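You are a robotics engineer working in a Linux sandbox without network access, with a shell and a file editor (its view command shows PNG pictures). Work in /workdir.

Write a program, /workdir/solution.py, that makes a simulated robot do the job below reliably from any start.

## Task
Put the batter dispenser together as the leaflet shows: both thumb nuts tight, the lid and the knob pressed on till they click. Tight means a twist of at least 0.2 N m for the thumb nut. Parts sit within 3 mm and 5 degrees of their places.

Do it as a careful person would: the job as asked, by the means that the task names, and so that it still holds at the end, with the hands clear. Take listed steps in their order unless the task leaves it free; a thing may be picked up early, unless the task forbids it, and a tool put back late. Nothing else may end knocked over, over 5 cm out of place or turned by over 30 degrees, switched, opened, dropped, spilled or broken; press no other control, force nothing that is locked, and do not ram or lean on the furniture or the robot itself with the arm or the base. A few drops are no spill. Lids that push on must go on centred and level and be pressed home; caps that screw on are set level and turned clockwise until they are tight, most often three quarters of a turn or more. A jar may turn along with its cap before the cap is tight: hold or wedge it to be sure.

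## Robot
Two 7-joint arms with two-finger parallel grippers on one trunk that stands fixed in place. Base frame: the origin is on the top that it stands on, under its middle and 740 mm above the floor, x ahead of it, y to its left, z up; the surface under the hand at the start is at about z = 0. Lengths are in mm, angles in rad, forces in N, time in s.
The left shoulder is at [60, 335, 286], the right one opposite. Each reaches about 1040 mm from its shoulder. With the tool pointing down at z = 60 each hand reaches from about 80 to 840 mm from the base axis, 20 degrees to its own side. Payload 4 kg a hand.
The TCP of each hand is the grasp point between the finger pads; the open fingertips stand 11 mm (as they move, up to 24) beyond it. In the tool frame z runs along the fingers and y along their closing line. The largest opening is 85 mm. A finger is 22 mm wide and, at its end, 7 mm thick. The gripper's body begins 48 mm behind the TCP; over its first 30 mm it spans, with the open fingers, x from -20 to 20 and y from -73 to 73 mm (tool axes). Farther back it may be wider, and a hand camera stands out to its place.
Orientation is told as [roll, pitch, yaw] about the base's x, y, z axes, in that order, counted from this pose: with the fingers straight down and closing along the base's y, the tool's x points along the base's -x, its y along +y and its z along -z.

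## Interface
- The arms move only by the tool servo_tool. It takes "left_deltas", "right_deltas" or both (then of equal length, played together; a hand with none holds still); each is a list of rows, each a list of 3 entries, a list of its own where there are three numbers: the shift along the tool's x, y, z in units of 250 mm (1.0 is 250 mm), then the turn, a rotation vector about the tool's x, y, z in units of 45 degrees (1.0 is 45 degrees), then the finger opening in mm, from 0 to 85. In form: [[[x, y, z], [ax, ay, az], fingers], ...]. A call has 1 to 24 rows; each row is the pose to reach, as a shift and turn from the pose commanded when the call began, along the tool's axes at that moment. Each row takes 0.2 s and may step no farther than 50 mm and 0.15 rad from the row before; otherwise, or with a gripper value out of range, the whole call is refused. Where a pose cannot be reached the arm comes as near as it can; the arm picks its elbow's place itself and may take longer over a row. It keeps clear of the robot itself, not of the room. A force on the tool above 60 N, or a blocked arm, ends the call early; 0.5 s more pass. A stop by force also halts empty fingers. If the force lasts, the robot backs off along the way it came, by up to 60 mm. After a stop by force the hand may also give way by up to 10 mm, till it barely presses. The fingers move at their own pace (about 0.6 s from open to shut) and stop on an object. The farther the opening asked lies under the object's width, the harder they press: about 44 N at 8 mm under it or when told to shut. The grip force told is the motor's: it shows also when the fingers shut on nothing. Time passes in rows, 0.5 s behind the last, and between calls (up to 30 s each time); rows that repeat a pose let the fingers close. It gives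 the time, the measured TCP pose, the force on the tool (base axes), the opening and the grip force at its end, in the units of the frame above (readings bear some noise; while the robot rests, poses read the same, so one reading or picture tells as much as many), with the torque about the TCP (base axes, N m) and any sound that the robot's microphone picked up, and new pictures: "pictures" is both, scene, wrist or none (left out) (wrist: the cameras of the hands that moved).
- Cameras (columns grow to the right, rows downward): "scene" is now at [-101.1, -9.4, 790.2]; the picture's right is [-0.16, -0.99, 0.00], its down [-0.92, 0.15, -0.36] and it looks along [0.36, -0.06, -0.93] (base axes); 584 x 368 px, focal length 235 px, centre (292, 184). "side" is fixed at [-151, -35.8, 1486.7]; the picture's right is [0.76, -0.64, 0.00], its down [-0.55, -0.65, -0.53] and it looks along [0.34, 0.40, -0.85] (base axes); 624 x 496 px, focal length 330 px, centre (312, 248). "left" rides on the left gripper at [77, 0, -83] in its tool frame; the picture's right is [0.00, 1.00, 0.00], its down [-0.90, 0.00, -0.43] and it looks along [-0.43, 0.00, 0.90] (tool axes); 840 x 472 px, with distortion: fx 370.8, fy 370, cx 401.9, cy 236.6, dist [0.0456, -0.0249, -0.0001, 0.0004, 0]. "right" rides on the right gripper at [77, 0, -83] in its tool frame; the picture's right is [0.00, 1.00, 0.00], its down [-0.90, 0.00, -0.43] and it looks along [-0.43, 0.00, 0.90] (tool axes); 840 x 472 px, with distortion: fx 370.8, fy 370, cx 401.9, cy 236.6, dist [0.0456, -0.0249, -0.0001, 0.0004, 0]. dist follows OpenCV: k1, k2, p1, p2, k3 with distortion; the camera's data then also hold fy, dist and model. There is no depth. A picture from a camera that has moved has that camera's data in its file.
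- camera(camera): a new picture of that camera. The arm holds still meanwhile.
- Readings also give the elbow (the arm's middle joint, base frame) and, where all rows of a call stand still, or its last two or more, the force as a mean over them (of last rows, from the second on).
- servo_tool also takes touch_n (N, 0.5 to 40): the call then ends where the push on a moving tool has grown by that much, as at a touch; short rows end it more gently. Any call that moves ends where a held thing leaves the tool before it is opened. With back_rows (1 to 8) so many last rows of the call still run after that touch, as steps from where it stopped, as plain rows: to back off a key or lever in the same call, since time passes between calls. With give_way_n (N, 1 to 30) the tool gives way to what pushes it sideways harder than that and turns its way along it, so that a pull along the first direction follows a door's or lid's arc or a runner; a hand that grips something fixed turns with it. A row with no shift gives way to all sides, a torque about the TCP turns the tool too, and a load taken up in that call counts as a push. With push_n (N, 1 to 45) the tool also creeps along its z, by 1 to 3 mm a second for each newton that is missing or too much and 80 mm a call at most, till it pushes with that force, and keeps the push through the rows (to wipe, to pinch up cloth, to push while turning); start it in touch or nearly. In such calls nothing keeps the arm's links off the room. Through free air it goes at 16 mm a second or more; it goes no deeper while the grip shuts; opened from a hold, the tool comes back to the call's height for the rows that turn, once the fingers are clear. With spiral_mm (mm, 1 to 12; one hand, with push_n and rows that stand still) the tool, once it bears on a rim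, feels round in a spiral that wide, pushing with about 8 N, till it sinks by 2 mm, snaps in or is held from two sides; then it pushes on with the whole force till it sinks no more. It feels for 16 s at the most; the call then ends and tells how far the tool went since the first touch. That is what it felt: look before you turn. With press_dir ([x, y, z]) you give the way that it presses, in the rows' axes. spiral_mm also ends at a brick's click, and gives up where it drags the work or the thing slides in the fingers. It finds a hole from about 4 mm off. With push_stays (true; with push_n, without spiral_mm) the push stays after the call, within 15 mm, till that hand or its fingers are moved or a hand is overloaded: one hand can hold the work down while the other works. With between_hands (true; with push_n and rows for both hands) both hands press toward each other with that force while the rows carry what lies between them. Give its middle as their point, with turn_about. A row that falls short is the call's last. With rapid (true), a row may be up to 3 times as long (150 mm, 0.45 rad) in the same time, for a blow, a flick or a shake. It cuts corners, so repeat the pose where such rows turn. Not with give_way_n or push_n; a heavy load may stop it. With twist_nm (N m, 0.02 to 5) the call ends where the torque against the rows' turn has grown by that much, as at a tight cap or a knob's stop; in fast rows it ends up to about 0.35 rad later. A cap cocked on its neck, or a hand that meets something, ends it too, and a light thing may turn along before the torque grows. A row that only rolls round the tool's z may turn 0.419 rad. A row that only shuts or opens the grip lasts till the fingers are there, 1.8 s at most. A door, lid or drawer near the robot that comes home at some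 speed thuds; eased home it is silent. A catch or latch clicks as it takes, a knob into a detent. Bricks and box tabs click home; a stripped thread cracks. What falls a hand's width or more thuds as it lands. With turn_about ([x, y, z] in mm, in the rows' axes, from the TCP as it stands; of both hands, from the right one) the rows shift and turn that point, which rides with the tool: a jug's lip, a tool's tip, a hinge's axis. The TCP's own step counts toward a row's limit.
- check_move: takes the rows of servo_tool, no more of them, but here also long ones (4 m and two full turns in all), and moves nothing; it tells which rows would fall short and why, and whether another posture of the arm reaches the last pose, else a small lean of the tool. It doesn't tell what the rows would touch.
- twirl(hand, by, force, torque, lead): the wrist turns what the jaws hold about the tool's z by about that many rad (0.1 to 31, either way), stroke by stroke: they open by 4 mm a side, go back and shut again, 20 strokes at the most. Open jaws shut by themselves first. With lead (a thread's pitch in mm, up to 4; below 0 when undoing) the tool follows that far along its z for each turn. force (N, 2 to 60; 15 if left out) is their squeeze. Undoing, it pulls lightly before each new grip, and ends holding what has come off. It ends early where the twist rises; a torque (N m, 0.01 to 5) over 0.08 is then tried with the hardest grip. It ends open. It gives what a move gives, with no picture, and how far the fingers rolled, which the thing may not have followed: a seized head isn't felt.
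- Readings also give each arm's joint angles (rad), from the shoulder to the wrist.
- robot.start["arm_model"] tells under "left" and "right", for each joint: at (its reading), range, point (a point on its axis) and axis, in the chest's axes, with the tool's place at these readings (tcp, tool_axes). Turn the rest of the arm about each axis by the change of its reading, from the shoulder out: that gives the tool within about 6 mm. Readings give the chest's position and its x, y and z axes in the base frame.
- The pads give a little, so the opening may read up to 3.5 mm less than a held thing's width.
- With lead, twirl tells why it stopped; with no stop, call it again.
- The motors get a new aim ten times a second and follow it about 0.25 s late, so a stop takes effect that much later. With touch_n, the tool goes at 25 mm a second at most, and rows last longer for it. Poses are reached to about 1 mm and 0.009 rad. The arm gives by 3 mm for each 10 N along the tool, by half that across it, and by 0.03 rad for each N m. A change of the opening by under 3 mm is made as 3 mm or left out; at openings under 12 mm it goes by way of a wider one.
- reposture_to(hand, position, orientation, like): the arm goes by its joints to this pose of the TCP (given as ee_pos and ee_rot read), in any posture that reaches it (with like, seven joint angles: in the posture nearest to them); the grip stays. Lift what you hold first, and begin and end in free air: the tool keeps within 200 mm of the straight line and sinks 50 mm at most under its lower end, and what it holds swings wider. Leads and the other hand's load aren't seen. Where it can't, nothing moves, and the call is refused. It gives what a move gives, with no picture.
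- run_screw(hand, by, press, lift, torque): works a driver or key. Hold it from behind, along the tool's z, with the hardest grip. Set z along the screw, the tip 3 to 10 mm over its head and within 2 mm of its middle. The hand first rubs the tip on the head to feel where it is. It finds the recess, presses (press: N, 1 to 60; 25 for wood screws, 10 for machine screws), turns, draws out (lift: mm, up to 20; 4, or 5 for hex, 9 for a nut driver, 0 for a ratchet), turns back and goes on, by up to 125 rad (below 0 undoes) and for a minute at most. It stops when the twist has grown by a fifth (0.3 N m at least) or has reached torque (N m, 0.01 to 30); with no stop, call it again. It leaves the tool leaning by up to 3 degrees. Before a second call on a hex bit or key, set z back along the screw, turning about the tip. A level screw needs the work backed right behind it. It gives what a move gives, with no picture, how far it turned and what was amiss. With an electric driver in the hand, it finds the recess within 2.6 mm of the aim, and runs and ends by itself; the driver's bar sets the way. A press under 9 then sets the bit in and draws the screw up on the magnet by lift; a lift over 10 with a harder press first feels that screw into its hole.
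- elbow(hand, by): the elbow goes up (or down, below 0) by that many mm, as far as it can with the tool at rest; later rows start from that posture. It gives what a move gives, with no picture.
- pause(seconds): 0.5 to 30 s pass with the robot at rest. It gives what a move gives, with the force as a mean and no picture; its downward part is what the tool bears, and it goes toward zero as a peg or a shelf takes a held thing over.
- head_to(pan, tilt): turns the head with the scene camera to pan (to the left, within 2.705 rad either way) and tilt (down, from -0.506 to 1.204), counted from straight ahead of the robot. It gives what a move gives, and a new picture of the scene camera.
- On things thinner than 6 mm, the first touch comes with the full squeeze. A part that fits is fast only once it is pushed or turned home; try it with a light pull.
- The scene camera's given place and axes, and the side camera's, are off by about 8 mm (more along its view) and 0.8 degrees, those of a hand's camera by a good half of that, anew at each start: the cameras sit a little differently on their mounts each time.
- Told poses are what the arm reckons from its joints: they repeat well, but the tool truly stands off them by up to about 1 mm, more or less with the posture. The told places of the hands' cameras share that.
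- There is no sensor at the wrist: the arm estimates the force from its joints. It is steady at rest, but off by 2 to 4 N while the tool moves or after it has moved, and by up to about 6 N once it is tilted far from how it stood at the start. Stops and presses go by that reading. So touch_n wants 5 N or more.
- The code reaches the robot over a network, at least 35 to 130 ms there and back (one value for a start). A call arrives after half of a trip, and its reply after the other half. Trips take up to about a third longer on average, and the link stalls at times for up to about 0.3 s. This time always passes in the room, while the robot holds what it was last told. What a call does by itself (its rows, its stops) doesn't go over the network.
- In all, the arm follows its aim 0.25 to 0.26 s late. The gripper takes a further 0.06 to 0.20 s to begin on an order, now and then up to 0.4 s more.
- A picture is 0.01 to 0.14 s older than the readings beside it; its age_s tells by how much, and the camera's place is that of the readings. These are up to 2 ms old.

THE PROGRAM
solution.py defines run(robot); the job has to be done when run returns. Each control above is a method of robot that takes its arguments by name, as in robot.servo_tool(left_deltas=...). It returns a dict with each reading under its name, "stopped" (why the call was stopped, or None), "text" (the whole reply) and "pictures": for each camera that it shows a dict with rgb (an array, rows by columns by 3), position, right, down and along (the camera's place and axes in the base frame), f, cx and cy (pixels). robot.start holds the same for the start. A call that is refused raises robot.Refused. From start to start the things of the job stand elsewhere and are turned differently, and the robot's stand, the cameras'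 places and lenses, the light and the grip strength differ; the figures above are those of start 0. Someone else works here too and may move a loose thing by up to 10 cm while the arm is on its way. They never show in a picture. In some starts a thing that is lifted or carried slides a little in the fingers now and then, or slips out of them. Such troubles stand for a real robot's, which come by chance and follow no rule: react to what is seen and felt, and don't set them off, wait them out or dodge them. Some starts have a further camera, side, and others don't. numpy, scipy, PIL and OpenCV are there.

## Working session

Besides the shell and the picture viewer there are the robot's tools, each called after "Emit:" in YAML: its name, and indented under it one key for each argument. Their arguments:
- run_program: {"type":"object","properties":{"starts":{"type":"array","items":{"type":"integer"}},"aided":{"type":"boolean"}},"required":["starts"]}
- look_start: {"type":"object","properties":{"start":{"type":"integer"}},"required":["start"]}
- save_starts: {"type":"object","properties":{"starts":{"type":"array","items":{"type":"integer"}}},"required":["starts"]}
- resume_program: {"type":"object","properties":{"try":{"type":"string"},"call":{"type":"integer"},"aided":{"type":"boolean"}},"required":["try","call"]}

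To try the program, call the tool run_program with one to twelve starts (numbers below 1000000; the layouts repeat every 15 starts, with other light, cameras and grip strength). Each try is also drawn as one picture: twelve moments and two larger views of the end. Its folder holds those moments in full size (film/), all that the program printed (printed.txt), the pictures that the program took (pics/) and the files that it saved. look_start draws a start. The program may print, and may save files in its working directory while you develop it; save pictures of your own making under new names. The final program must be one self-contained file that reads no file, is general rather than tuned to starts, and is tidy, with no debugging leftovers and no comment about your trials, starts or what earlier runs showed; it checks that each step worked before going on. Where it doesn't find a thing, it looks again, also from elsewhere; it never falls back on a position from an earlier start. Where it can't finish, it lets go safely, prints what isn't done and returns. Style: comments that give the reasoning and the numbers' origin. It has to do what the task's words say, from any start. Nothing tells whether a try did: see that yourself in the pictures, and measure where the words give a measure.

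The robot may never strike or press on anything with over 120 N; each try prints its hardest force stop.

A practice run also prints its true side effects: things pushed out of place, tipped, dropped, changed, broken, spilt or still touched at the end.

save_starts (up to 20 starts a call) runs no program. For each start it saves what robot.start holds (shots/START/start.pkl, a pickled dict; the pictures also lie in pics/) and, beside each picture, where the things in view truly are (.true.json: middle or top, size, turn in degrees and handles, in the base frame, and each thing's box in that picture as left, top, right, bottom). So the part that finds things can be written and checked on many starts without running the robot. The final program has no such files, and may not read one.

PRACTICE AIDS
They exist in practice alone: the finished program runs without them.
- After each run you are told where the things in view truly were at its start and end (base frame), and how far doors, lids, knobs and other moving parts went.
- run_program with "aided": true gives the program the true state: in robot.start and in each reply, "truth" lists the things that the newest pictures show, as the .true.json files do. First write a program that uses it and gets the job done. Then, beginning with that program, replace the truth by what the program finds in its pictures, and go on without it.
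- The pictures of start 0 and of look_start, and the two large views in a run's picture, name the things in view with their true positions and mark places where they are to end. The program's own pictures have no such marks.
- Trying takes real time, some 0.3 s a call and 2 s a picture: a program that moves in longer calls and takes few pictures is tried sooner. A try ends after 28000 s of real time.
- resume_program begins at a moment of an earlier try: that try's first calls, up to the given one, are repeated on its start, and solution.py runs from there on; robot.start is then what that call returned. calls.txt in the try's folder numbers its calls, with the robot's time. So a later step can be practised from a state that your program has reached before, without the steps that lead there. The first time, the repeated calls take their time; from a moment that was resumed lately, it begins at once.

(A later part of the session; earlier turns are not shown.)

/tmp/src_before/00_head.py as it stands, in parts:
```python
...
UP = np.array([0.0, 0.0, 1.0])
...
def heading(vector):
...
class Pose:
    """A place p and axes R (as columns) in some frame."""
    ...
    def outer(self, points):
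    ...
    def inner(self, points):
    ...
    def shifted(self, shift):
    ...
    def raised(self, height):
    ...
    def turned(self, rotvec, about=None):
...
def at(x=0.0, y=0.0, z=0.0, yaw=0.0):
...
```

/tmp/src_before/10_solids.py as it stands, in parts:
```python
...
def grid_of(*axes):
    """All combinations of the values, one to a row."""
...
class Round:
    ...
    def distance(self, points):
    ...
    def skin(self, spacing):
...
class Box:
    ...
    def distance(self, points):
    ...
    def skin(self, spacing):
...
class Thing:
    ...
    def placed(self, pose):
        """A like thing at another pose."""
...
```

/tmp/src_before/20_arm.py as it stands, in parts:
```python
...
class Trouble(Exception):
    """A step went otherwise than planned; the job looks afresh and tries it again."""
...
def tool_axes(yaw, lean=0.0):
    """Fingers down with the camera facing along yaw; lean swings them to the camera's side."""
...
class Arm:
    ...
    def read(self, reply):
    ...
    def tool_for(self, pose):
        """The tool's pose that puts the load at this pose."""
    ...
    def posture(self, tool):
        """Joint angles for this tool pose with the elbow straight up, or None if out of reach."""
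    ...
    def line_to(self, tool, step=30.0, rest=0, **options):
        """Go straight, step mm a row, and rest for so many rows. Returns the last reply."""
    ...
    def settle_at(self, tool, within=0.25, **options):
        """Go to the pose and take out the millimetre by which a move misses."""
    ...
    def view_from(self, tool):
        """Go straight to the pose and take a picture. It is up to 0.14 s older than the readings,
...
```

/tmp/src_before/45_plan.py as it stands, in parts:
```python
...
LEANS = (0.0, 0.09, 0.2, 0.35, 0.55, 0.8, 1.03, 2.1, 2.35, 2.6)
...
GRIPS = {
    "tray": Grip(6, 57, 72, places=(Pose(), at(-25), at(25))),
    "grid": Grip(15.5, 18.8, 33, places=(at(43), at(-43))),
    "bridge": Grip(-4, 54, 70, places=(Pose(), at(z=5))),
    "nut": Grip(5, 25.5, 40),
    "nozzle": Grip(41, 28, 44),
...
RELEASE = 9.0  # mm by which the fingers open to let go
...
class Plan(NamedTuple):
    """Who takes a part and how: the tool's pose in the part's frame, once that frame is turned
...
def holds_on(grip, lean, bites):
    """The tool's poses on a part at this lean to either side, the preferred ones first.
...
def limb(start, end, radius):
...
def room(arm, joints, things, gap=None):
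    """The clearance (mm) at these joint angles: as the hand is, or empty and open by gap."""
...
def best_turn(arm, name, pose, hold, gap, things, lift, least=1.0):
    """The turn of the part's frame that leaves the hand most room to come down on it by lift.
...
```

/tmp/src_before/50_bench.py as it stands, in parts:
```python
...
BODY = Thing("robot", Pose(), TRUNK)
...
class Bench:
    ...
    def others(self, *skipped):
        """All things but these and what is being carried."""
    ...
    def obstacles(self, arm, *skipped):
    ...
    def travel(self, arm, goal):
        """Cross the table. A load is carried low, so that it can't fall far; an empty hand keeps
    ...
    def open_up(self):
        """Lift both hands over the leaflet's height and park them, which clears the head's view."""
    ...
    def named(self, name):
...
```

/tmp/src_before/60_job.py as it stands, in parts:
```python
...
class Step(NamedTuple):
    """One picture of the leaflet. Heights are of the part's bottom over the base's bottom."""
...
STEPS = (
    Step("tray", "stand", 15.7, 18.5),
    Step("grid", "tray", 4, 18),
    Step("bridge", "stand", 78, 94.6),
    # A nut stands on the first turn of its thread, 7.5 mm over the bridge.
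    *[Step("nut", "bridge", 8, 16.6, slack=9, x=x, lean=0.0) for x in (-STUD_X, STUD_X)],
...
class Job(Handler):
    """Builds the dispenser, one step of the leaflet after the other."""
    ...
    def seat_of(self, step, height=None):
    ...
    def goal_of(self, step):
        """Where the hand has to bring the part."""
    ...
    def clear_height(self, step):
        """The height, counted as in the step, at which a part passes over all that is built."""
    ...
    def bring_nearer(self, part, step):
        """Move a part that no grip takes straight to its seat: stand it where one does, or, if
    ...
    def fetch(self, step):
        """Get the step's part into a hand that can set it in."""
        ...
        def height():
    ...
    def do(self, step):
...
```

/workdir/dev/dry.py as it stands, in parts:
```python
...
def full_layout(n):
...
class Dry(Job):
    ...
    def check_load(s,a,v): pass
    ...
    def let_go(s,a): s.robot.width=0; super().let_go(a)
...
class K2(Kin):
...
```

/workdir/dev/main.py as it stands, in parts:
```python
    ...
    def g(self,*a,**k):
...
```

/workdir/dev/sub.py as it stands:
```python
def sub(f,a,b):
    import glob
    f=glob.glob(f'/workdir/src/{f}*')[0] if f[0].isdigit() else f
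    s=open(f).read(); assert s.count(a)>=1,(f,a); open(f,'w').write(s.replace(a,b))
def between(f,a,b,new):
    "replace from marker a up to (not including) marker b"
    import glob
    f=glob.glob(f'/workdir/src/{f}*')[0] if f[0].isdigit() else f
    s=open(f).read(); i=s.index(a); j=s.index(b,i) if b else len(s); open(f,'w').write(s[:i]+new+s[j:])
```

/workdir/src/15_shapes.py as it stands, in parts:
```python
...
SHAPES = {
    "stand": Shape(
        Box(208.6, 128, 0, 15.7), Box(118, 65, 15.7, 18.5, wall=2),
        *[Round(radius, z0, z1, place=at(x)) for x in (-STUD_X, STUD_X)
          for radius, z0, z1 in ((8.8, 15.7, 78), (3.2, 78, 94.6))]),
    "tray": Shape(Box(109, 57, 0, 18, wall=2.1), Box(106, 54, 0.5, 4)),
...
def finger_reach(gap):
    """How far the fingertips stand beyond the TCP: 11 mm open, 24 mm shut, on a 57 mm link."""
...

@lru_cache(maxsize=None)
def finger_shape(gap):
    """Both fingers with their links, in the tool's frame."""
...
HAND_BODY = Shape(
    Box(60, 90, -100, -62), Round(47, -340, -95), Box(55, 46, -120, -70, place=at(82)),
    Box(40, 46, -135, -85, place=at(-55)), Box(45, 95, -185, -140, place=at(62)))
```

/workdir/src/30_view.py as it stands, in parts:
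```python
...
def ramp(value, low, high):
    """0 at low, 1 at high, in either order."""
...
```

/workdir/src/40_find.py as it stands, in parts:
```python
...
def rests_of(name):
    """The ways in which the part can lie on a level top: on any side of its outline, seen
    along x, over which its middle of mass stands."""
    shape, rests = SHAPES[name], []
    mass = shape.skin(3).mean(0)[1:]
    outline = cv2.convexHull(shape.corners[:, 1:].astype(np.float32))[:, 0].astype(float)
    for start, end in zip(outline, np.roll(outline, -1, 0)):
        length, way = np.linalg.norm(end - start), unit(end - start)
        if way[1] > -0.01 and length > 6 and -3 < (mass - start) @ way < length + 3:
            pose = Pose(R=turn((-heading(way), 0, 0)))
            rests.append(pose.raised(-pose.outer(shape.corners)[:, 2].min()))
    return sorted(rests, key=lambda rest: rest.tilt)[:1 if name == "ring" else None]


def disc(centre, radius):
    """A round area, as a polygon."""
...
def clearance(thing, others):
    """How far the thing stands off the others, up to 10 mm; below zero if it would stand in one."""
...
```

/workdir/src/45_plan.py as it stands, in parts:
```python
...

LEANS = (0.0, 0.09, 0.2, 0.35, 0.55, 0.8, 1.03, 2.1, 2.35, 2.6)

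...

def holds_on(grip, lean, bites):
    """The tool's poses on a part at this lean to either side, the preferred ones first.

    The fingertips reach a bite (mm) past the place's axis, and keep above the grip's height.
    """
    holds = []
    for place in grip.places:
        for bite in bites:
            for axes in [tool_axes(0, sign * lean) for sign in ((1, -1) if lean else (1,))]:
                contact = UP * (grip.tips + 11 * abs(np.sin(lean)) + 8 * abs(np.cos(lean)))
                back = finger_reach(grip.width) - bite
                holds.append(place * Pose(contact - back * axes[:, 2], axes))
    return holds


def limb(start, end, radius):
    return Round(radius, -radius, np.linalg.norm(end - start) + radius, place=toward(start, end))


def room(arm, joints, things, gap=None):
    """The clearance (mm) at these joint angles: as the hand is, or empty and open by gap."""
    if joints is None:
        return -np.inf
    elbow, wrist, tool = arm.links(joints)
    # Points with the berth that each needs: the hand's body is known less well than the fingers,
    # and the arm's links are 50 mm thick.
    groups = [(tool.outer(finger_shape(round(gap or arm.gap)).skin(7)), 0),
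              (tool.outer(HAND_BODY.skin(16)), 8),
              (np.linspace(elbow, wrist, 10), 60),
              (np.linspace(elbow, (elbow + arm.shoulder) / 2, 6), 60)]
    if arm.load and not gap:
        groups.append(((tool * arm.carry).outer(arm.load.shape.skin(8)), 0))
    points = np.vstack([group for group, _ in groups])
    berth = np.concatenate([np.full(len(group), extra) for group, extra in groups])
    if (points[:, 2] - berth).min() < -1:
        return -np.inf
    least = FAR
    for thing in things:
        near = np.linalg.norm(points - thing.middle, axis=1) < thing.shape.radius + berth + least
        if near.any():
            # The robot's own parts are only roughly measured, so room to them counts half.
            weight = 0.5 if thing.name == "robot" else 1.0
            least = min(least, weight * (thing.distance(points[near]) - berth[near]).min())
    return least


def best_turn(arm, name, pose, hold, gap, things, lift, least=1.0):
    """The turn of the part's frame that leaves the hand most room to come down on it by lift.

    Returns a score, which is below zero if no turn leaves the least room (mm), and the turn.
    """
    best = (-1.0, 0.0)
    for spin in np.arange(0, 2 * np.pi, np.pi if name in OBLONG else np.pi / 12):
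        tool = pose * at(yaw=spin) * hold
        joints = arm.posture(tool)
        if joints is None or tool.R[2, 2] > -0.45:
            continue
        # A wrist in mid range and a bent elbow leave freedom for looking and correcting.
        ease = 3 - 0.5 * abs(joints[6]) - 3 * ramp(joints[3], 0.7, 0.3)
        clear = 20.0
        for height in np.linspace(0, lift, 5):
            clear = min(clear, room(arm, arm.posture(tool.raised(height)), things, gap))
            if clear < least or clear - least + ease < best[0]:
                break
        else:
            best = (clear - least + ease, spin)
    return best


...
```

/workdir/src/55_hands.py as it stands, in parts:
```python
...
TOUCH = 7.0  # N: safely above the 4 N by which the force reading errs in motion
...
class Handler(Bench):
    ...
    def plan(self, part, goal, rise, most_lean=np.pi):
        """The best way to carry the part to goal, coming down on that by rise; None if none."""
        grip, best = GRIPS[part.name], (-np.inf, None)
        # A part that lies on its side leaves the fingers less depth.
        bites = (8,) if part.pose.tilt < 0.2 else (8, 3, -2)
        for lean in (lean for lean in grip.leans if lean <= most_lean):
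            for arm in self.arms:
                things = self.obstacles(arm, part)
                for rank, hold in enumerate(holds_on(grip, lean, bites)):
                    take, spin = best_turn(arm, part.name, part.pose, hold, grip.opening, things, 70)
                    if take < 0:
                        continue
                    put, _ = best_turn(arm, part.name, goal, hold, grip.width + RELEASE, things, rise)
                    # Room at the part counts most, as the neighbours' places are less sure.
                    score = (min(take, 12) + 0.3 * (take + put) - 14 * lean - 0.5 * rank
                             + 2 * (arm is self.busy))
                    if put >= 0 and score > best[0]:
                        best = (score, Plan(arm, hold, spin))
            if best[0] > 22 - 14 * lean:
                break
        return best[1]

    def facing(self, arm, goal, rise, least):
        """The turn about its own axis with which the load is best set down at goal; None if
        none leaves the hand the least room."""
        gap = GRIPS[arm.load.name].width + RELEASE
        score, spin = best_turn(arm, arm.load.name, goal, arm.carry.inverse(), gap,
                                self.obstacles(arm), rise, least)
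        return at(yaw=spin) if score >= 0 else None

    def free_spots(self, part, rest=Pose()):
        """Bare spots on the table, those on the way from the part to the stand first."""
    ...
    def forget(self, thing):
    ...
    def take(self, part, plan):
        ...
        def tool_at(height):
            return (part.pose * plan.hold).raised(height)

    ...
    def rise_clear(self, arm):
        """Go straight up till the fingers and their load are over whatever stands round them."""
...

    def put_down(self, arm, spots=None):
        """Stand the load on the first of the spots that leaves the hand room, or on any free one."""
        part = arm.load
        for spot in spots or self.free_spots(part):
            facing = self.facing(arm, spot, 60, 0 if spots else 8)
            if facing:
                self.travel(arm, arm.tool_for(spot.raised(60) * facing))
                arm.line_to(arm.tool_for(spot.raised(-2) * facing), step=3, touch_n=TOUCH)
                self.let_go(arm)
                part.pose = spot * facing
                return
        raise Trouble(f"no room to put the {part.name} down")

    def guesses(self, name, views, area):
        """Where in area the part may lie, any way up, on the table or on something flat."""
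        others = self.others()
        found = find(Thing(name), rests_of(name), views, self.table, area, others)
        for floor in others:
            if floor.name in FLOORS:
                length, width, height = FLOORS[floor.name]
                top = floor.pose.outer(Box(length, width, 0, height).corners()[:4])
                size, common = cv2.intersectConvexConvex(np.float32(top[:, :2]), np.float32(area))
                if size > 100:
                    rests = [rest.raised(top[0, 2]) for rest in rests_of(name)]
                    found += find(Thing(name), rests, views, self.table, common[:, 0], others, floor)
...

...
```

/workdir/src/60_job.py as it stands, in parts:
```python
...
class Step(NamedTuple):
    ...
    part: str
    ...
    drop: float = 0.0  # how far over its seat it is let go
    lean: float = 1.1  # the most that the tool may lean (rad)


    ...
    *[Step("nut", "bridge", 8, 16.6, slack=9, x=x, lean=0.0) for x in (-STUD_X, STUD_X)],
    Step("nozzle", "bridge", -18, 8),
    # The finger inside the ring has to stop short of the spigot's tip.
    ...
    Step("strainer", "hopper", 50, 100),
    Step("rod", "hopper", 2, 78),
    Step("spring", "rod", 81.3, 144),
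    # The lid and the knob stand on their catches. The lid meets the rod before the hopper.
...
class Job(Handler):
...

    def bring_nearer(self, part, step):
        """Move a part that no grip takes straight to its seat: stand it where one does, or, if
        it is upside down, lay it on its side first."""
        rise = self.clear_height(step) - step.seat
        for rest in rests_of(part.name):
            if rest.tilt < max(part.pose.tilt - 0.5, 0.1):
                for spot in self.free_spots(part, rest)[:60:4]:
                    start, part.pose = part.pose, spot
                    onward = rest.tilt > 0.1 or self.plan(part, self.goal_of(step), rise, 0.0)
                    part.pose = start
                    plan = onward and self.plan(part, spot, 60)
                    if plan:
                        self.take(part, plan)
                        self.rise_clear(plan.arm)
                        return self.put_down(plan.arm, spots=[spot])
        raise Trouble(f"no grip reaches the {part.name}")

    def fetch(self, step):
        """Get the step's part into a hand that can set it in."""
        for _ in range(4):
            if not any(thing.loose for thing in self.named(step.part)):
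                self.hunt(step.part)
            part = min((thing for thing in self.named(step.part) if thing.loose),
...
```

```bash
cd /workdir && cat > /tmp/e.py <<'EOF'
exec(open('/workdir/dev/sub.py').read())
sub('45','LEANS = (0.0, 0.09, 0.2, 0.35, 0.55, 0.8, 1.03, 2.1, 2.35, 2.6)','''LEANS = (0.0, 0.09, 0.2, 0.35, 0.55, 0.8, 1.03, 1.3, 1.57, 1.85, 2.1, 2.35, 2.6)
LYING = 0.5  # rad: a part that is tilted farther counts as fallen over''')
between('45','def holds_on(','def limb(','''def holds_on(name, lean, poses):
    """The tool's poses on a part at this lean to either side, each with what speaks against it.

    On a part that stands upright in all of the poses, the fingertips reach 8 mm past the
    place's axis and down to the grip's height.
    """
    grip, holds = GRIPS[name], []
    for rank, place in enumerate(grip.places):
        for sign in (1, -1) if lean else (1,):
            # With the hand leaning over its camera, that sees less of what lies below.
            axes, cost = tool_axes(0, sign * lean), 0.5 * rank + 4 * lean * (sign < 0)
            if max(pose.tilt for pose in poses) > LYING:
                holds += [(hold, cost + 8 * ramp(cover, 16, 5))
                          for cover, hold in wary_holds(name, place, axes, poses)]
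            elif lean < 1.1:
                contact = UP * (grip.tips + 11 * np.sin(lean) + 8 * np.cos(lean))
                back = finger_reach(grip.width) - 8
                holds.append((place * Pose(contact - back * axes[:, 2], axes), cost))
    return holds


def wary_holds(name, place, axes, poses):
    """Holds for a fallen part, each with the length (mm) over which the pads bear on it.

    The fingers keep off its wider sections and, in all of the poses, off the ground. One hold
    bears most, and a second one does so while it keeps over the grip's height.
    """
    grip, shape = GRIPS[name], SHAPES[name]
    reach, fingers = finger_reach(grip.width), finger_shape(round(grip.width + 3)).skin(4)
    line = place.outer(grid_of([0.0], [grip.width / 2 - 0.8], np.arange(150.0)))
    line = line[shape.distance(line) < 0.7]
    ups = [np.array([-np.sign(axes[0, 2]) * np.sin(pose.tilt), 0, np.cos(pose.tilt)])
           for pose in poses]
    options, holds = [], []
    for tip in grid_of(np.arange(-14.0, 15), [0], grip.tips + np.arange(-14, 30, 2)):
        hold = place * Pose(tip - reach * axes[:, 2], axes)
        corners = hold.outer([(-11, 0, reach), (11, 0, reach)])
        across, _, along = hold.inner(line).T
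        # The outer 3 mm of a pad count only in part.
        cover = ramp(np.minimum(11 - np.abs(across), 15 - np.abs(along - reach + 15)), 0, 3).sum()
        if cover > 5 and all((corners @ up).min() > (shape.corners @ up).min() + 1.5 for up in ups):
            options.append((cover, hold, corners[:, 2].min() - grip.tips))
    options.sort(key=lambda option: 0.1 * abs(option[2]) - option[0])
    for cover, hold, over in options:
        if (over >= 0 or not holds) and shape.distance(hold.outer(fingers)).min() > -0.5:
            holds.append((cover, hold))
            if over >= 0:
                break
    return holds


def way_off(pose, tool):
    """How the hand gets off a part, per mm of height: straight up, or along the fingers if the
    part has fallen over."""
    return tool.R[:, 2] / tool.R[2, 2] if pose.tilt > LYING else UP


''')
sub('45','''    groups = [(tool.outer(finger_shape(round(gap or arm.gap)).skin(7)), 0),
              (tool.outer(HAND_BODY.skin(16)), 8),''','''    groups = [(tool.outer(finger_shape(round(gap or arm.gap)).skin(7)), 0),
              (tool.outer(HAND_BODY.skin(16)), 8),''')
between('45','        if joints is None or tool.R[2, 2] > -0.45:','            if clear < least or','''        if joints is None or tool.R[2, 2] > -0.2:
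            continue
        # A wrist in mid range and a bent elbow leave freedom for looking and correcting, and
        # fingers that close along the ground don't press the part into it.
        ease = (3 - 0.5 * abs(joints[6]) - 3 * ramp(joints[3], 0.7, 0.3)
                - 20 * abs(tool.R[2, 1]) * (pose.tilt > LYING))
        clear = 20.0
        shifts = [np.linspace(0, lift * way, 5) for way in (UP, way_off(pose, tool))]
        for shift in np.unique(np.vstack(shifts), axis=0):
            clear = min(clear, room(arm, arm.posture(tool.shifted(shift)), things, gap))
''')
between('55','        grip, best = GRIPS[part.name], (-np.inf, None)','    def facing(','''        grip, best = GRIPS[part.name], (-np.inf, None)
        # What counts against a lean is how far it takes the tool from the vertical at both ends.
        slants = [(7 * (abs(lean - part.pose.tilt) + abs(lean - goal.tilt)), lean)
                  for lean in grip.leans if lean <= most_lean]
        for slant, lean in sorted(slants):
            if best[0] > 22 - slant + 3 or max(abs(lean - part.pose.tilt), abs(lean - goal.tilt)) > 1.35:
                continue
            for (hold, cost), arm in product(holds_on(part.name, lean, (part.pose, goal)), self.arms):
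                things = self.obstacles(arm, part)
                take, spin = best_turn(arm, part.name, part.pose, hold, grip.opening, things, 70)
                if take < 0:
                    continue
                put, _ = best_turn(arm, part.name, goal, hold, grip.width + RELEASE, things, rise)
                # Room at the part counts most, as the neighbours' places are less sure.
                score = min(take, 12) + 0.3 * (take + put) - slant - cost + 2 * (arm is self.busy)
                if put >= 0 and score > best[0]:
                    best = (score, Plan(arm, hold, spin))
        return best[1]

''')
sub('55','''            return (part.pose * plan.hold).raised(height)''','''            tool = part.pose * plan.hold
            return tool.shifted(height * way_off(part.pose, tool))''')
between('60','    def bring_nearer(','    def fetch(','''    def bring_nearer(self, part, step):
        """Move a part that no grip takes straight to its seat: stand it where one does, or else
        lay it on its side in the open, which also gets an upturned one half way round."""
        rise, start = self.clear_height(step) - step.seat, part.pose
        for rest in rests_of(part.name):
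            upright = rest.tilt < LYING
            if rest.tilt > min(start.tilt + 0.1, 2.2) or upright and part.name == "rod":
                continue
            for count, spot in enumerate(self.free_spots(part, rest)[:48:4]):
                spot = spot.turned(UP * 2.4 * count)
                plan = self.plan(part, spot, 60)
                part.pose = spot
                onward = plan and (not upright or self.plan(part, self.goal_of(step), rise, 0.0))
                part.pose = start
                if onward:
                    self.take(part, plan)
                    self.rise_clear(plan.arm)
                    return self.put_down(plan.arm, spots=[spot])
        self.forget(part)
        raise Trouble(f"no grip reaches the {part.name}")

''')
sub('60','for _ in range(4):\n            if not any(thing.loose','for _ in range(6):\n            if not any(thing.loose')
sub('60','''    lean: float = 1.1  # the most that the tool may lean (rad)''','''    lean: float = 0.6  # the most that the tool may lean (rad)''')
sub('60','Step("nozzle", "bridge", -18, 8),','Step("nozzle", "bridge", -18, 8, lean=1.3),')
sub('60','Step("rod", "hopper", 2, 78),','Step("rod", "hopper", 2, 78, lean=1.3),')
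sub('60','Step("spring", "rod", 81.3, 144),','Step("spring", "rod", 81.3, 144, lean=1.3),')
EOF
python /tmp/e.py; cat dev/dry.py
```

```text
exec(open('/workdir/dev/lib.py').read()); exec(open('/workdir/dev/kin.py').read())
src=open('/workdir/dev/layouts.py').read().split('\n',1)[1].split("if __name__")[0]; exec(src)
View=lambda *a:None
def full_layout(n):
    T=layout(n); N=[t.name for t in T]; g=lambda k:T[N.index(k)]
    if 'rest' not in N: T.append(Thing('rest',g('bridge').pose.raised(-14)))
    if 'block' not in N: T.append(Thing('block',g('rod').pose*at(-45)))
    if 'leaflet' not in N: T.append(Thing('leaflet',at(172,52,0,np.radians(89))))
    if 'spring' not in N: T.append(Thing('spring',g('block').pose*at(-30,-80)))
    return T
class Dry(Job):
    def confirm(s,*a): pass
    def check_load(s,a,v): pass
    def sight_base(s,a,v): return s.named(a.base)[0].pose
    def tighten(s,a,b): s.let_go(b)
    def press(s,a): pass
    def carry_over(s,arm):
        p=arm.load.pose; super().carry_over(arm); s.note.append('%s%d/%d'%('^' if apart(p,arm.load.pose)>1 else '_',arm.load.bottom,apart(arm.load.pose,s.named('stand')[0].pose)))
    def take(s,part,plan):
        s.note.append('%s:%s%s'%(part.name[:3],plan.arm.side[0],round(np.degrees(np.pi-plan.hold.tilt)) or '')); s.robot.width=GRIPS[part.name].width
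        return super().take(part,plan)
    def let_go(s,a): s.robot.width=0; super().let_go(a)
def fit(*a,**k): return 1
def calibrate(*a): pass
class K2(Kin):
    width=0
    def servo_tool(s,**kw):
        d=super().servo_tool(**kw); k='left' if 'left_deltas' in kw else 'right'
        if not s.d[k+'_finger_gap']>s.width: d[k+'_finger_gap']=s.d[k+'_finger_gap']=s.width
        d[k+'_grip_force']=s.d[k+'_grip_force']=40
        return d
for n in map(int,sys.argv[1:]):
    r=K2(n); b=Dry(r); b.note=[]; t=time.time()
    table_outline=lambda v:disc(np.array([380,0.]),600)
    b.open_up(); b.things=full_layout(n); b.busy=b.arms[0]
    for st in STEPS:
        try: b.do(st)
        except Trouble as e:
            b.note.append('FAIL %s %s'%(st.part,e)); break
    print(n,' '.join(b.note),r.swings,round(r.path),'%.0fs'%(time.time()-t),flush=True)
```

```bash
cd /workdir && cat > /tmp/e.py <<'EOF'
exec(open('/workdir/dev/sub.py').read())
sub('55','''            if best[0] > 22 - slant + 3 or max(abs(lean - part.pose.tilt), abs(lean - goal.tilt)) > 1.35:
                continue
''','''            if best[0] > 25 - slant:
                break
''')
sub('55','''        slants = [(7 * (abs(lean - part.pose.tilt) + abs(lean - goal.tilt)), lean)
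                  for lean in grip.leans if lean <= most_lean]
        for slant, lean in sorted(slants):
''','''        tilts = np.array([part.pose.tilt, goal.tilt])
        slants = [(7 * np.abs(lean - tilts).sum(), lean) for lean in grip.leans
                  if lean <= most_lean and np.abs(lean - tilts).max() < 1.35]
        for slant, lean in sorted(slants):
''')
between('55','    def put_down(','    def guesses(','''    def put_down(self, arm, spot=None):
        """Set the load down on the spot, or on any free one that leaves the hand room."""
        part = arm.load
        anywhere = (spot for rest in rests_of(part.name) for spot in self.free_spots(part, rest))
        for place in [spot] if spot else anywhere:
            facing = self.facing(arm, place, 60, 0 if spot else 8)
            if facing:
                place = place * facing
                self.travel(arm, arm.tool_for(place.raised(60)))
                with suppress(Trouble):  # it has to go down even if it can't be measured
                    self.check_load(arm, arm.view_from(arm.tool))
                arm.settle_at(arm.tool_for(place.raised(30)), within=1.0)
                arm.line_to(arm.tool_for(place.raised(-1)), step=3, touch_n=TOUCH)
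                self.let_go(arm)
                part.pose = place
                return
        raise Trouble(f"no room to put the {part.name} down")

''')
sub('60','self.put_down(plan.arm, spots=[spot])','self.put_down(plan.arm, spot)')
EOF
python /tmp/e.py
cat > dev/dry2.py <<'EOF'
exec(open('/workdir/dev/dry.py').read().split("for n in map")[0])
def take(s,part,plan):
    tool=part.pose*at(yaw=plan.spin)*plan.hold
    s.note.append('t%.0f:%s%d(%+.0f)'%(np.degrees(part.pose.tilt),plan.arm.side[0],round(np.degrees(np.pi-plan.hold.tilt)),np.degrees(np.pi-tool.tilt)*np.sign(tool.R[2,0]+1e-9))); s.robot.width=GRIPS[part.name].width
    return Job.take(s,part,plan)
Dry.take=take
names=sys.argv[1].split(',')
for n in map(int,sys.argv[2:]):
  rng=np.random.default_rng(n)
  for k,st in enumerate(STEPS):
    if st.part not in names or k==3: continue
    for rest in rests_of(st.part)[1:]:
        r=K2(n); b=Dry(r); b.note=[]; t=time.time(); table_outline=lambda v:disc(np.array([380,0.]),600)
        b.open_up(); b.things=full_layout(n); b.busy=b.arms[0]; b.tuned=b.arms
        for s in STEPS[:k]:
            p=[t for t in b.named(s.part) if t.loose][0]; p.pose=b.seat_of(s); p.loose=False; b.built.append(p)
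        p=[t for t in b.named(st.part) if t.loose][0]; home=p.pose.p*(1,1,0)
        for j in range(300):
            p.pose=at(*(home+np.r_[rng.normal(0,25+j/4,2),0]),rng.uniform(0,6.3))*rest
            if clearance(p,b.others(p)+[BODY])>1: break
        try: b.do(st)
        except (Trouble,Stuck) as e: b.note.append('FAIL %s'%e)
        print(n,st.part,np.round(home[:2]),' '.join(b.note),r.swings,'%.0fs'%(time.time()-t),flush=True)
EOF
python - <<'EOF'
exec(open('/workdir/dev/lib.py').read())
for n in GRIPS: print(n,[round(np.degrees(r.tilt)) for r in rests_of(n)])
EOF
export OMP_NUM_THREADS=1; timeout 500 python dev/dry2.py nut,nozzle,hopper,rod,spring,knob 0 > /tmp/a.txt 2>&1 & timeout 500 python dev/dry2.py nut,nozzle,hopper,rod,spring,knob 14 >/tmp/b.txt 2>&1; wait; cat /tmp/a.txt /tmp/b.txt
```

```text
tray [0, 90, 180]
grid [0, 90, 136, 180]
bridge [0, 90, 180]
nut [0, 54, 90, 180]
nozzle [0, 56, 90, 115, 180]
ring [0]
hopper [0, 64, 89, 180]
strainer [0, 140, 180]
rod [0, 87]
spring [0, 90, 180]
lid [0, 144, 180]
knob [0, 72, 90, 180]
0 nut [534.  59.] t54:l46(-8) t0:l0(+0) _35/127 17 7s
0 nut [534.  59.] t90:l59(-31) t54:l0(+54) _31/127 16 10s
0 nut [534.  59.] FAIL no grip reaches the nut 5 4s
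0 nozzle [230. 303.] t56:r59(+3) ^31/152 17 5s
0 nozzle [230. 303.] t90:l59(-31) ^61/129 16 3s
0 nozzle [230. 303.] t115:r106(-9) t56:r59(+3) _32/159 20 10s
0 nozzle [230. 303.] FAIL no grip reaches the nozzle 5 26s
0 hopper [143. 106.] t64:l32(+45) ^139/143 13 5s
0 hopper [143. 106.] FAIL no grip reaches the hopper 5 163s
0 hopper [143. 106.] FAIL no grip reaches the hopper 5 35s
0 rod [340. -74.] t87:l59(-28) ^33/118 13 2s
0 spring [ 324. -183.] t90:l74(-16) ^48/118 15 2s
0 spring [ 324. -183.] FAIL no grip reaches the spring 5 7s
0 knob [704. 186.] t72:l32(-41) ^61/186 16 3s
0 knob [704. 186.] t90:l90(-0) t72:l59(-13) t0:l0(+0) _32/141 19 8s
0 knob [704. 186.] FAIL no grip reaches the knob 5 5s
14 nut [576.  65.] t54:l46(-8) t0:l0(+0) _35/113 15 4s
14 nut [576.  65.] t90:l90(-15) t54:l0(+54) _32/147 15 12s
14 nut [576.  65.] FAIL no grip reaches the nut 5 4s
14 nozzle [  69. -101.] FAIL no grip reaches the nozzle 5 42s
14 nozzle [  69. -101.] t90:l59(-31) ^72/134 17 3s
14 nozzle [  69. -101.] t115:l120(+5) t56:l20(-36) ^31/134 20 14s
14 nozzle [  69. -101.] FAIL no grip reaches the nozzle 5 27s
14 hopper [165. 101.] t64:r59(-5) t0:r0(+0) _32/196 17 9s
14 hopper [165. 101.] FAIL no grip reaches the hopper 5 160s
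14 hopper [165. 101.] FAIL no grip reaches the hopper 5 37s
14 rod [299. -16.] t87:r59(-28) ^63/144 17 3s
14 spring [86. 33.] t90:l59(-31) ^62/156 16 2s
14 spring [86. 33.] FAIL no grip reaches the spring 5 6s
14 knob [795. 361.] t72:l20(+52) ^31/286 10 3s
14 knob [795. 361.] t90:l106(-22) t72:l59(-13) t0:l5(-5) _32/163 22 9s
14 knob [795. 361.] FAIL no grip reaches the knob 5 5s
```

```bash
cd /workdir && cat > /tmp/t7.py <<'EOF'
exec(open('/workdir/dev/dry.py').read().split("for n in map")[0])
r=K2(0); b=Dry(r); table_outline=lambda v:disc(np.array([380,0.]),600); b.open_up(); b.things=[]
for name,i,j in(('hopper',2,0),('hopper',1,0),('nut',3,2),('nut',2,0),('knob',3,2),('knob',2,0),('knob',1,0)):
    R=rests_of(name); P=[at(450,200,0,y)*R[i] for y in(0,1.5,3,4.5)]; G=[at(450,200,0,y)*R[j] for y in(0,1.5,3,4.5)]; g=GRIPS[name]; arm=b.arms[0]
    print(name,round(np.degrees(R[i].tilt)),'->',round(np.degrees(R[j].tilt)))
    for lean in LEANS:
        if max(abs(lean-R[i].tilt),abs(lean-R[j].tilt))>1.2: continue
        for hold,cost in holds_on(name,lean,(P[0],G[0]))[:4]:
            print('   ',lean,np.round(hold.outer((0,0,finger_reach(g.width)))),'cost %.1f'%cost,[round(best_turn(arm,name,p,hold,g.opening,[],70)[0]) for p in P],[round(best_turn(arm,name,p,hold,g.width+9,[],60)[0]) for p in G])
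EOF
python /tmp/t7.py
```

```text
hopper 89 -> 0
    0.55 [-6. 42. 94.] cost 5.5 [12, -1, -1, -1] [22, 22, 21, 22]
    0.55 [ 6. 42. 94.] cost 7.7 [16, -1, -1, -1] [22, 22, 22, 22]
    0.55 [ -6. -42.  94.] cost 6.0 [12, -1, 12, -1] [21, 22, 22, 22]
    0.55 [  6. -42.  94.] cost 8.2 [21, -1, -1, -1] [22, 22, 22, 22]
    0.8 [-8. 42. 96.] cost 4.4 [22, 4, 22, -1] [22, 21, 22, 22]
    0.8 [ 8. 42. 96.] cost 7.6 [21, -1, 21, -1] [22, 22, 22, 22]
    0.8 [ -8. -42.  96.] cost 4.9 [22, -1, 22, -1] [21, 21, 22, 22]
    0.8 [  8. -42.  96.] cost 8.1 [21, 4, 21, -1] [22, 22, 22, 22]
    1.03 [-9. 42. 98.] cost 5.7 [22, 7, 22, -1] [21, 21, 21, 22]
    1.03 [ 9. 42. 98.] cost 9.8 [21, 11, 21, -1] [22, 22, 22, 22]
    1.03 [ -9. -42.  98.] cost 6.2 [22, 12, 22, -1] [21, 21, 21, 22]
    1.03 [  9. -42.  98.] cost 10.3 [21, 7, 21, -1] [22, 22, 22, 22]
hopper 64 -> 0
    0.0 [-2. 42. 70.] cost 0.0 [16, -1, -1, -1] [22, 22, 22, 22]
    0.0 [-2. 42. 80.] cost 0.0 [16, -1, -1, -1] [22, 22, 22, 22]
    0.0 [ -2. -42.  70.] cost 0.5 [21, -1, -1, -1] [22, 22, 22, 22]
    0.0 [ -2. -42.  80.] cost 0.5 [21, -1, -1, -1] [22, 22, 22, 22]
    0.09 [-1. 42. 70.] cost 0.0 [17, -1, -1, -1] [22, 22, 22, 22]
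    0.09 [-2. 42. 82.] cost 0.0 [17, -1, -1, -1] [22, 22, 22, 22]
    0.09 [ 1. 42. 70.] cost 0.4 [16, -1, -1, -1] [22, 22, 22, 22]
    0.09 [ 2. 42. 82.] cost 0.4 [16, -1, -1, -1] [22, 22, 22, 22]
    0.2 [-2. 42. 80.] cost 0.0 [22, -1, 22, -1] [22, 22, 22, 22]
    0.2 [-2. 42. 84.] cost 0.5 [22, -1, 22, -1] [22, 22, 22, 22]
    0.2 [ 2. 42. 80.] cost 0.8 [16, -1, 21, -1] [22, 22, 22, 22]
    0.2 [ 2. 42. 84.] cost 1.3 [16, -1, 21, -1] [22, 22, 22, 22]
    0.35 [-2. 42. 90.] cost 4.6 [22, -1, 22, -1] [22, 22, 22, 22]
    0.35 [ 2. 42. 90.] cost 6.0 [21, -1, 21, -1] [22, 22, 22, 22]
    0.35 [ -2. -42.  90.] cost 5.1 [22, -1, 22, -1] [22, 22, 22, 22]
    0.35 [  2. -42.  90.] cost 6.5 [21, -1, 21, -1] [22, 22, 22, 22]
    0.55 [-6. 42. 94.] cost 5.5 [22, -1, 22, -1] [22, 22, 21, 22]
    0.55 [ 6. 42. 94.] cost 7.7 [21, -1, 21, -1] [22, 22, 22, 22]
    0.55 [ -6. -42.  94.] cost 6.0 [22, -1, 22, -1] [21, 22, 22, 22]
    0.55 [  6. -42.  94.] cost 8.2 [21, -1, 21, -1] [22, 22, 22, 22]
    0.8 [-8. 42. 96.] cost 4.4 [21, 8, 22, 22] [22, 21, 22, 22]
    0.8 [ 8. 42. 96.] cost 7.6 [21, 16, 21, 16] [22, 22, 22, 22]
    0.8 [ -8. -42.  96.] cost 4.9 [22, 17, 22, 22] [21, 21, 22, 22]
    0.8 [  8. -42.  96.] cost 8.1 [21, 9, 21, 16] [22, 22, 22, 22]
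    1.03 [-9. 42. 98.] cost 5.7 [21, 16, 22, 22] [21, 21, 21, 22]
    1.03 [ 9. 42. 98.] cost 9.8 [21, 22, 21, 16] [22, 22, 22, 22]
    1.03 [ -9. -42.  98.] cost 6.2 [21, 21, 21, 22] [21, 21, 21, 22]
    1.03 [  9. -42.  98.] cost 10.3 [21, 22, 21, 16] [22, 22, 22, 22]
nut 180 -> 90
    2.1 [-5.  0.  7.] cost 5.8 [-1, -1, -1, -1] [21, -1, 21, -1]
    2.1 [5. 0. 7.] cost 14.2 [-1, -1, -1, -1] [22, 22, 22, -1]
nut 90 -> 0
    0.55 [-1.  0.  9.] cost 5.5 [-1, -1, -1, -1] [22, 22, 22, 22]
    0.55 [-1.  0. 11.] cost 7.0 [-1, -1, -1, -1] [22, 22, 22, 22]
    0.55 [1. 0. 9.] cost 7.7 [-1, -1, -1, -1] [22, 22, 22, 22]
    0.55 [ 1.  0. 11.] cost 9.2 [-1, -1, -1, -1] [22, 22, 22, 22]
    0.8 [-2.  0. 11.] cost 6.3 [-1, -1, -1, -1] [21, 22, 21, 21]
    0.8 [-2.  0. 13.] cost 7.7 [-1, -1, -1, -1] [21, 22, 21, 21]
    0.8 [ 2.  0. 11.] cost 9.5 [21, -1, 21, -1] [-1, -1, -1, -1]
    0.8 [ 2.  0. 13.] cost 10.9 [21, -1, 21, -1] [-1, -1, -1, -1]
    1.03 [-4.  0. 11.] cost 3.5 [22, -1, 22, 22] [-1, -1, -1, -1]
    1.03 [-4.  0. 15.] cost 6.4 [22, -1, 22, 22] [-1, -1, -1, -1]
    1.03 [ 4.  0. 11.] cost 7.6 [21, -1, 21, -1] [-1, -1, -1, -1]
    1.03 [ 4.  0. 15.] cost 10.5 [21, -1, 21, -1] [-1, -1, -1, -1]
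knob 180 -> 90
    2.1 [-6.  0. 16.] cost 6.1 [-1, -1, -1, -1] [21, -1, 21, -1]
    2.1 [ 6.  0. 16.] cost 14.5 [-1, -1, -1, -1] [22, 22, 22, -1]
knob 90 -> 0
    0.55 [-2.  0. 14.] cost 3.7 [-1, -1, -1, -1] [22, 22, 22, 22]
    0.55 [-2.  0. 18.] cost 5.8 [-1, -1, -1, -1] [22, 22, 22, 22]
    0.55 [ 2.  0. 14.] cost 5.9 [-1, -1, -1, -1] [22, 22, 22, 22]
    0.55 [ 2.  0. 18.] cost 8.0 [-1, -1, -1, -1] [22, 22, 22, 22]
    0.8 [-4.  0. 16.] cost 3.7 [-1, -1, -1, -1] [21, 22, 21, 21]
    0.8 [-4.  0. 20.] cost 5.5 [-1, -1, -1, -1] [21, 22, 21, 21]
    0.8 [ 4.  0. 16.] cost 6.9 [21, -1, 21, -1] [-1, -1, -1, -1]
    0.8 [ 4.  0. 20.] cost 8.7 [21, -1, 21, -1] [-1, -1, -1, -1]
    1.03 [-6.  0. 20.] cost 3.6 [22, -1, 22, 22] [21, 22, 21, 21]
    1.03 [-6.  0. 22.] cost 4.0 [22, -1, 22, 22] [21, 22, 21, 21]
    1.03 [ 6.  0. 20.] cost 7.8 [21, -1, 21, -1] [-1, -1, -1, -1]
    1.03 [ 6.  0. 22.] cost 8.1 [21, -1, 21, -1] [-1, -1, -1, -1]
knob 72 -> 0
    0.09 [ 0.  0. 12.] cost 3.6 [-1, -1, -1, -1] [22, 22, 22, 22]
    0.09 [ 0.  0. 14.] cost 3.9 [-1, -1, -1, -1] [22, 22, 22, 22]
    0.09 [-6.  0. 12.] cost 4.0 [-1, -1, -1, -1] [22, 22, 22, 22]
    0.09 [ 0.  0. 14.] cost 4.2 [-1, -1, -1, -1] [22, 22, 22, 22]
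    0.2 [ 0.  0. 12.] cost 3.6 [-1, -1, -1, -1] [22, 22, 22, 22]
    0.2 [-2.  0. 16.] cost 4.8 [-1, -1, -1, -1] [22, 22, 22, 22]
    0.2 [-4.  0. 12.] cost 4.4 [-1, -1, -1, -1] [22, 22, 22, 22]
    0.2 [ 2.  0. 16.] cost 5.6 [-1, -1, -1, -1] [22, 22, 22, 22]
    0.35 [-2.  0. 14.] cost 3.7 [-1, -1, -1, -1] [22, 22, 22, 22]
    0.35 [-3.  0. 16.] cost 4.4 [-1, -1, -1, -1] [22, 22, 22, 22]
    0.35 [ 2.  0. 14.] cost 5.1 [-1, -1, 21, -1] [22, 22, 22, 22]
    0.35 [ 3.  0. 16.] cost 5.8 [-1, -1, 21, -1] [22, 22, 22, 22]
    0.55 [-4.  0. 14.] cost 3.6 [22, -1, 22, -1] [22, 22, 22, 22]
    0.55 [-5.  0. 18.] cost 4.5 [22, -1, 22, -1] [22, 22, 22, 22]
    0.55 [ 3.  0. 14.] cost 5.8 [21, -1, 21, -1] [22, 22, 22, 22]
    0.55 [ 5.  0. 18.] cost 6.7 [21, -1, 21, -1] [22, 22, 22, 22]
    0.8 [-8.  0. 20.] cost 3.7 [22, -1, 22, 22] [21, 22, 21, 21]
    0.8 [ 8.  0. 20.] cost 6.9 [21, -1, 21, -1] [-1, -1, -1, -1]
    1.03 [-8.  0. 20.] cost 3.6 [21, 21, 22, 22] [21, 22, 21, 21]
    1.03 [-7.  0. 22.] cost 3.8 [21, 21, 22, 22] [21, 22, 21, 21]
    1.03 [ 6.  0. 20.] cost 7.8 [21, 21, 21, 16] [-1, -1, -1, -1]
    1.03 [ 7.  0. 22.] cost 7.9 [21, 21, 21, 16] [-1, -1, -1, -1]
```

```bash
cd /workdir && cat > /tmp/e.py <<'EOF'
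exec(open('/workdir/dev/sub.py').read())
sub('40','''    along x, over which its middle of mass stands."""
    shape, rests = SHAPES[name], []
''','''    along x, over which its middle of mass stands. Flat parts are taken to stay upright."""
    if name not in ("nut", "nozzle", "hopper", "rod", "spring", "knob"):
        return [Pose()]
    shape, rests = SHAPES[name], []
''')
sub('40','''    return sorted(rests, key=lambda rest: rest.tilt)[:1 if name == "ring" else None]''','''    # The spring's two ends are alike.
    return sorted(rests, key=lambda rest: rest.tilt)[:2 if name == "spring" else None]''')
between('60','    def bring_nearer(','    def fetch(','''    def bring_nearer(self, part, step):
        """Move a part that no grip takes straight to its seat: stand it where one does, or else
        lay it on its side in the open, which also gets an upturned one half way round."""
        rise, start = self.clear_height(step) - step.seat, part.pose
        rests = [rest for rest in rests_of(part.name) if rest.tilt < min(start.tilt + 0.1, 2.2)]
        if part.name == "rod" or part.name == "nozzle" and start.tilt > LYING:
            rests = rests[1:]  # their feet are too narrow to stand them up
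        # Near the table the hand can swing through no more than a right angle. Squat parts may
        # be let go 0.25 rad short of their rest, which is well inside their tipping angle.
        for rest, cant in product(rests, (0, 0.25) if part.name in ("nut", "knob") else (0,)):
            rest = rest.turned((-cant, 0, 0))
            rest = rest.raised(-part.placed(rest).bottom)
            for count, spot in enumerate(self.free_spots(part, rest)[:48:4]):
                spot = spot.turned(UP * 2.4 * count)
                plan = self.plan(part, spot, 60)
                part.pose = spot
                onward = plan and (spot.tilt > 0.1 or self.plan(part, self.goal_of(step), rise, 0.0))
                part.pose = start
                if onward:
                    self.take(part, plan)
                    self.rise_clear(plan.arm)
                    self.put_down(plan.arm, spot)
                    if spot.tilt > 0.1:
                        self.forget(part)  # it may settle or roll
                    return
        self.forget(part)
        raise Trouble(f"no grip reaches the {part.name}")

''')
sub('45','def holds_on(name, lean, poses):','@lru_cache(maxsize=None)\ndef holds_on(name, lean, *tilts):')
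sub('45','On a part that stands upright in all of the poses, the fingertips reach 8 mm past the\n    place\'s axis and down to the grip\'s height.','tilts are those of the part where it is taken and put. If it is upright in both places, the\n    fingertips reach 8 mm past its axis and down to the grip\'s height.')
sub('45','if max(pose.tilt for pose in poses) > LYING:','if max(tilts) > LYING:')
sub('45','wary_holds(name, place, axes, poses)','wary_holds(name, place, axes, tilts)')
sub('45','and, in all of the poses, off the ground','and, at each of the tilts, off the ground')
sub('45','''    ups = [np.array([-np.sign(axes[0, 2]) * np.sin(pose.tilt), 0, np.cos(pose.tilt)])
           for pose in poses]''','''    ups = [np.array([-np.sign(axes[0, 2]) * np.sin(tilt), 0, np.cos(tilt)]) for tilt in tilts]''')
sub('55','tilts = np.array([part.pose.tilt, goal.tilt])','tilts = np.round([part.pose.tilt, goal.tilt], 2)')
sub('55','holds_on(part.name, lean, (part.pose, goal))','holds_on(part.name, lean, *tilts)')
EOF
python /tmp/e.py
cat >> dev/dry.py <<'EOF'
EOF
python - <<'EOF'
s=open('/workdir/dev/dry2.py').read()
s=s.replace("names=sys.argv","""def forget(s,t): s.gone=t; Job.forget(s,t)
def hunt(s,name):
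    t=s.gone; rest=min(rests_of(name),key=lambda r:abs(r.tilt-t.pose.tilt+.1)); m=t.middle
    t.pose=at(yaw=heading(t.pose.R[:,2])-np.pi/2)*rest; t.pose=t.pose.shifted((m-t.middle)*(1,1,0)); s.things.append(t)
Dry.forget=forget; Dry.hunt=hunt
names=sys.argv""")
open('/workdir/dev/dry2.py','w').write(s)
EOF
export OMP_NUM_THREADS=1; timeout 570 python dev/dry2.py nut,nozzle,rod,spring,knob 0 2 6 > /tmp/a.txt 2>&1 & timeout 570 python dev/dry2.py nut,nozzle,rod,spring,knob 14 9 11 >/tmp/b.txt 2>&1; wait; cat /tmp/a.txt /tmp/b.txt
```

```text
0 nut [534.  59.] t54:l46(-8) t0:l0(+0) _35/127 17 7s
0 nut [534.  59.] t90:l59(-31) t0:l0(+0) _35/127 16 9s
0 nut [534.  59.] t180:r149(-31) t90:r106(+16) t54:r59(+5) t0:r0(+0) _35/125 19 49s
0 nozzle [230. 303.] t56:r59(+3) ^31/152 17 5s
0 nozzle [230. 303.] t90:l59(-31) ^61/129 16 4s
0 nozzle [230. 303.] t115:r106(-9) t56:r59(+3) _32/159 20 5s
0 nozzle [230. 303.] FAIL no grip reaches the nozzle 5 3s
0 rod [340. -74.] t87:r59(-28) ^63/118 17 3s
0 spring [ 324. -183.] t90:l74(-16) ^48/269 14 3s
0 knob [704. 186.] t72:l74(+2) t0:l0(+0) _32/147 17 8s
0 knob [704. 186.] t90:l59(-31) t0:l0(+0) _32/141 17 5s
0 knob [704. 186.] t180:l149(-31) t90:r59(-31) t0:r0(+0) _32/141 26 12s
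2 nut [407. -51.] t54:l5(+48) t0:l0(+0) _112/136 16 5s
2 nut [407. -51.] FAIL no grip reaches the nut 7 27s
2 nut [407. -51.] t180:r149(-31) t90:r90(+0) t54:r59(+5) t0:r0(+0) _35/109 25 57s
2 nozzle [ 249. -277.] t56:l32(-24) ^61/128 21 3s
2 nozzle [ 249. -277.] t90:r59(-31) ^31/131 17 3s
2 nozzle [ 249. -277.] t115:r74(-41) ^32/366 17 2s
2 nozzle [ 249. -277.] FAIL no grip reaches the nozzle 7 0s
2 rod [313. -93.] t87:r59(-28) ^63/153 20 2s
2 spring [ 394. -183.] t90:r74(-16) ^35/113 16 1s
2 knob [828. 329.] t72:l32(-41) ^91/198 19 3s
2 knob [828. 329.] t90:l90(-15) t72:l46(-26) t0:l5(-5) _31/148 21 8s
2 knob [828. 329.] t180:l149(-31) t90:l90(-15) t72:l59(-19) t0:l5(-5) _31/148 27 28s
6 nut [511. 466.] t54:r0(+54) ^92/174 17 2s
6 nut [511. 466.] t90:l74(-16) t54:l46(+14) t0:l0(+0) _35/152 23 42s
6 nut [511. 466.] t180:l135(+45) t90:l90(-15) t54:l46(-14) t0:l0(+0) _35/154 32 17s
6 nozzle [ -36. -106.] FAIL no grip reaches the nozzle 5 14s
6 nozzle [ -36. -106.] t90:r59(-42) _31/411 23 12s
6 nozzle [ -36. -106.] FAIL no grip reaches the nozzle 5 16s
6 nozzle [ -36. -106.] FAIL no grip reaches the nozzle 5 0s
6 rod [286. -92.] t87:l74(-12) ^52/158 17 2s
6 spring [357.   7.] t90:l74(-16) _35/157 13 2s
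6 knob [614. 353.] t72:l59(-19) t0:l5(-5) _31/155 17 5s
6 knob [614. 353.] t90:l59(-31) t0:l5(-5) _32/155 22 5s
6 knob [614. 353.] t180:l149(-31) t90:l120(+30) t72:l90(+18) t72:l90(+18) t72:l90(+18) t72:l90(+18) FAIL no grip takes the knob to its seat 19 158s
14 nut [576.  65.] t54:l46(-8) t0:l0(+0) _35/113 15 4s
14 nut [576.  65.] t90:l90(-15) t54:l0(+54) _31/147 15 20s
14 nut [576.  65.] t180:l149(-31) t90:l59(-31) t0:l0(+0) _35/112 20 23s
14 nozzle [  69. -101.] FAIL no grip reaches the nozzle 5 12s
14 nozzle [  69. -101.] t90:l59(-31) ^72/134 17 3s
14 nozzle [  69. -101.] t115:l120(+5) t56:l20(-36) ^31/134 20 10s
14 nozzle [  69. -101.] FAIL no grip reaches the nozzle 5 3s
14 rod [299. -16.] t87:r59(-28) _111/221 16 3s
14 spring [86. 33.] t90:r74(-16) ^35/164 17 2s
14 knob [795. 361.] t72:l32(-41) ^121/157 19 6s
14 knob [795. 361.] t90:l106(+16) t72:l59(-13) t0:l0(+0) _32/123 20 9s
   !! line off the planned range left [558.07 257.78  27.12] [ 0.1   0.73  0.1   2.17  0.77 -0.36  2.71]
14 knob [795. 361.] t180:l135(+45) t90:l74(-16) t0:l0(+0) _32/177 21 11s
9 nut [485. -27.] t54:r0(+54) ^61/122 13 2s
9 nut [485. -27.] FAIL no grip reaches the nut 6 47s
9 nut [485. -27.] t180:l135(+45) t90:l90(-15) t54:l32(+22) t0:l0(+0) _35/131 26 34s
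9 nozzle [260.   5.] t56:r59(+3) ^122/122 20 3s
9 nozzle [260.   5.] FAIL no grip reaches the nozzle 6 13s
9 nozzle [260.   5.] FAIL no grip reaches the nozzle 6 16s
9 nozzle [260.   5.] FAIL no grip reaches the nozzle 6 0s
9 rod [386. -36.] FAIL no grip reaches the rod 6 8s
9 spring [498.  32.] t90:l74(-16) _35/128 15 3s
9 knob [751. 503.] t72:l59(-19) t0:l0(+0) _32/189 15 3s
9 knob [751. 503.] t90:l59(-31) t0:l0(+0) _32/189 15 4s
9 knob [751. 503.] t180:l149(-31) t90:l59(-31) t0:l0(+0) _32/131 22 8s
11 nut [627. 267.] t54:l46(-8) t0:l0(+0) _35/163 18 3s
11 nut [627. 267.] t90:l59(-31) t0:l0(+0) _35/165 21 6s
11 nut [627. 267.] t180:l149(-31) t90:l90(-15) t54:l46(-14) t0:l0(+0) _35/163 23 26s
11 nozzle [486.  89.] t56:l11(-44) _31/70 11 5s
11 nozzle [486.  89.] t90:r74(+16) _109/146 14 2s
11 nozzle [486.  89.] t115:r74(-41) _32/127 14 2s
11 nozzle [486.  89.] FAIL no grip reaches the nozzle 5 0s
11 rod [256.  17.] FAIL no grip reaches the rod 5 4s
11 spring [ 110. -215.] FAIL no grip reaches the spring 5 8s
11 knob [669. 179.] t72:l32(-41) ^92/166 16 3s
11 knob [669. 179.] t90:l59(-31) t0:l0(+0) _32/123 19 4s
11 knob [669. 179.] t180:l149(-31) t90:l59(-31) t0:l0(+0) _32/123 23 11s
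```

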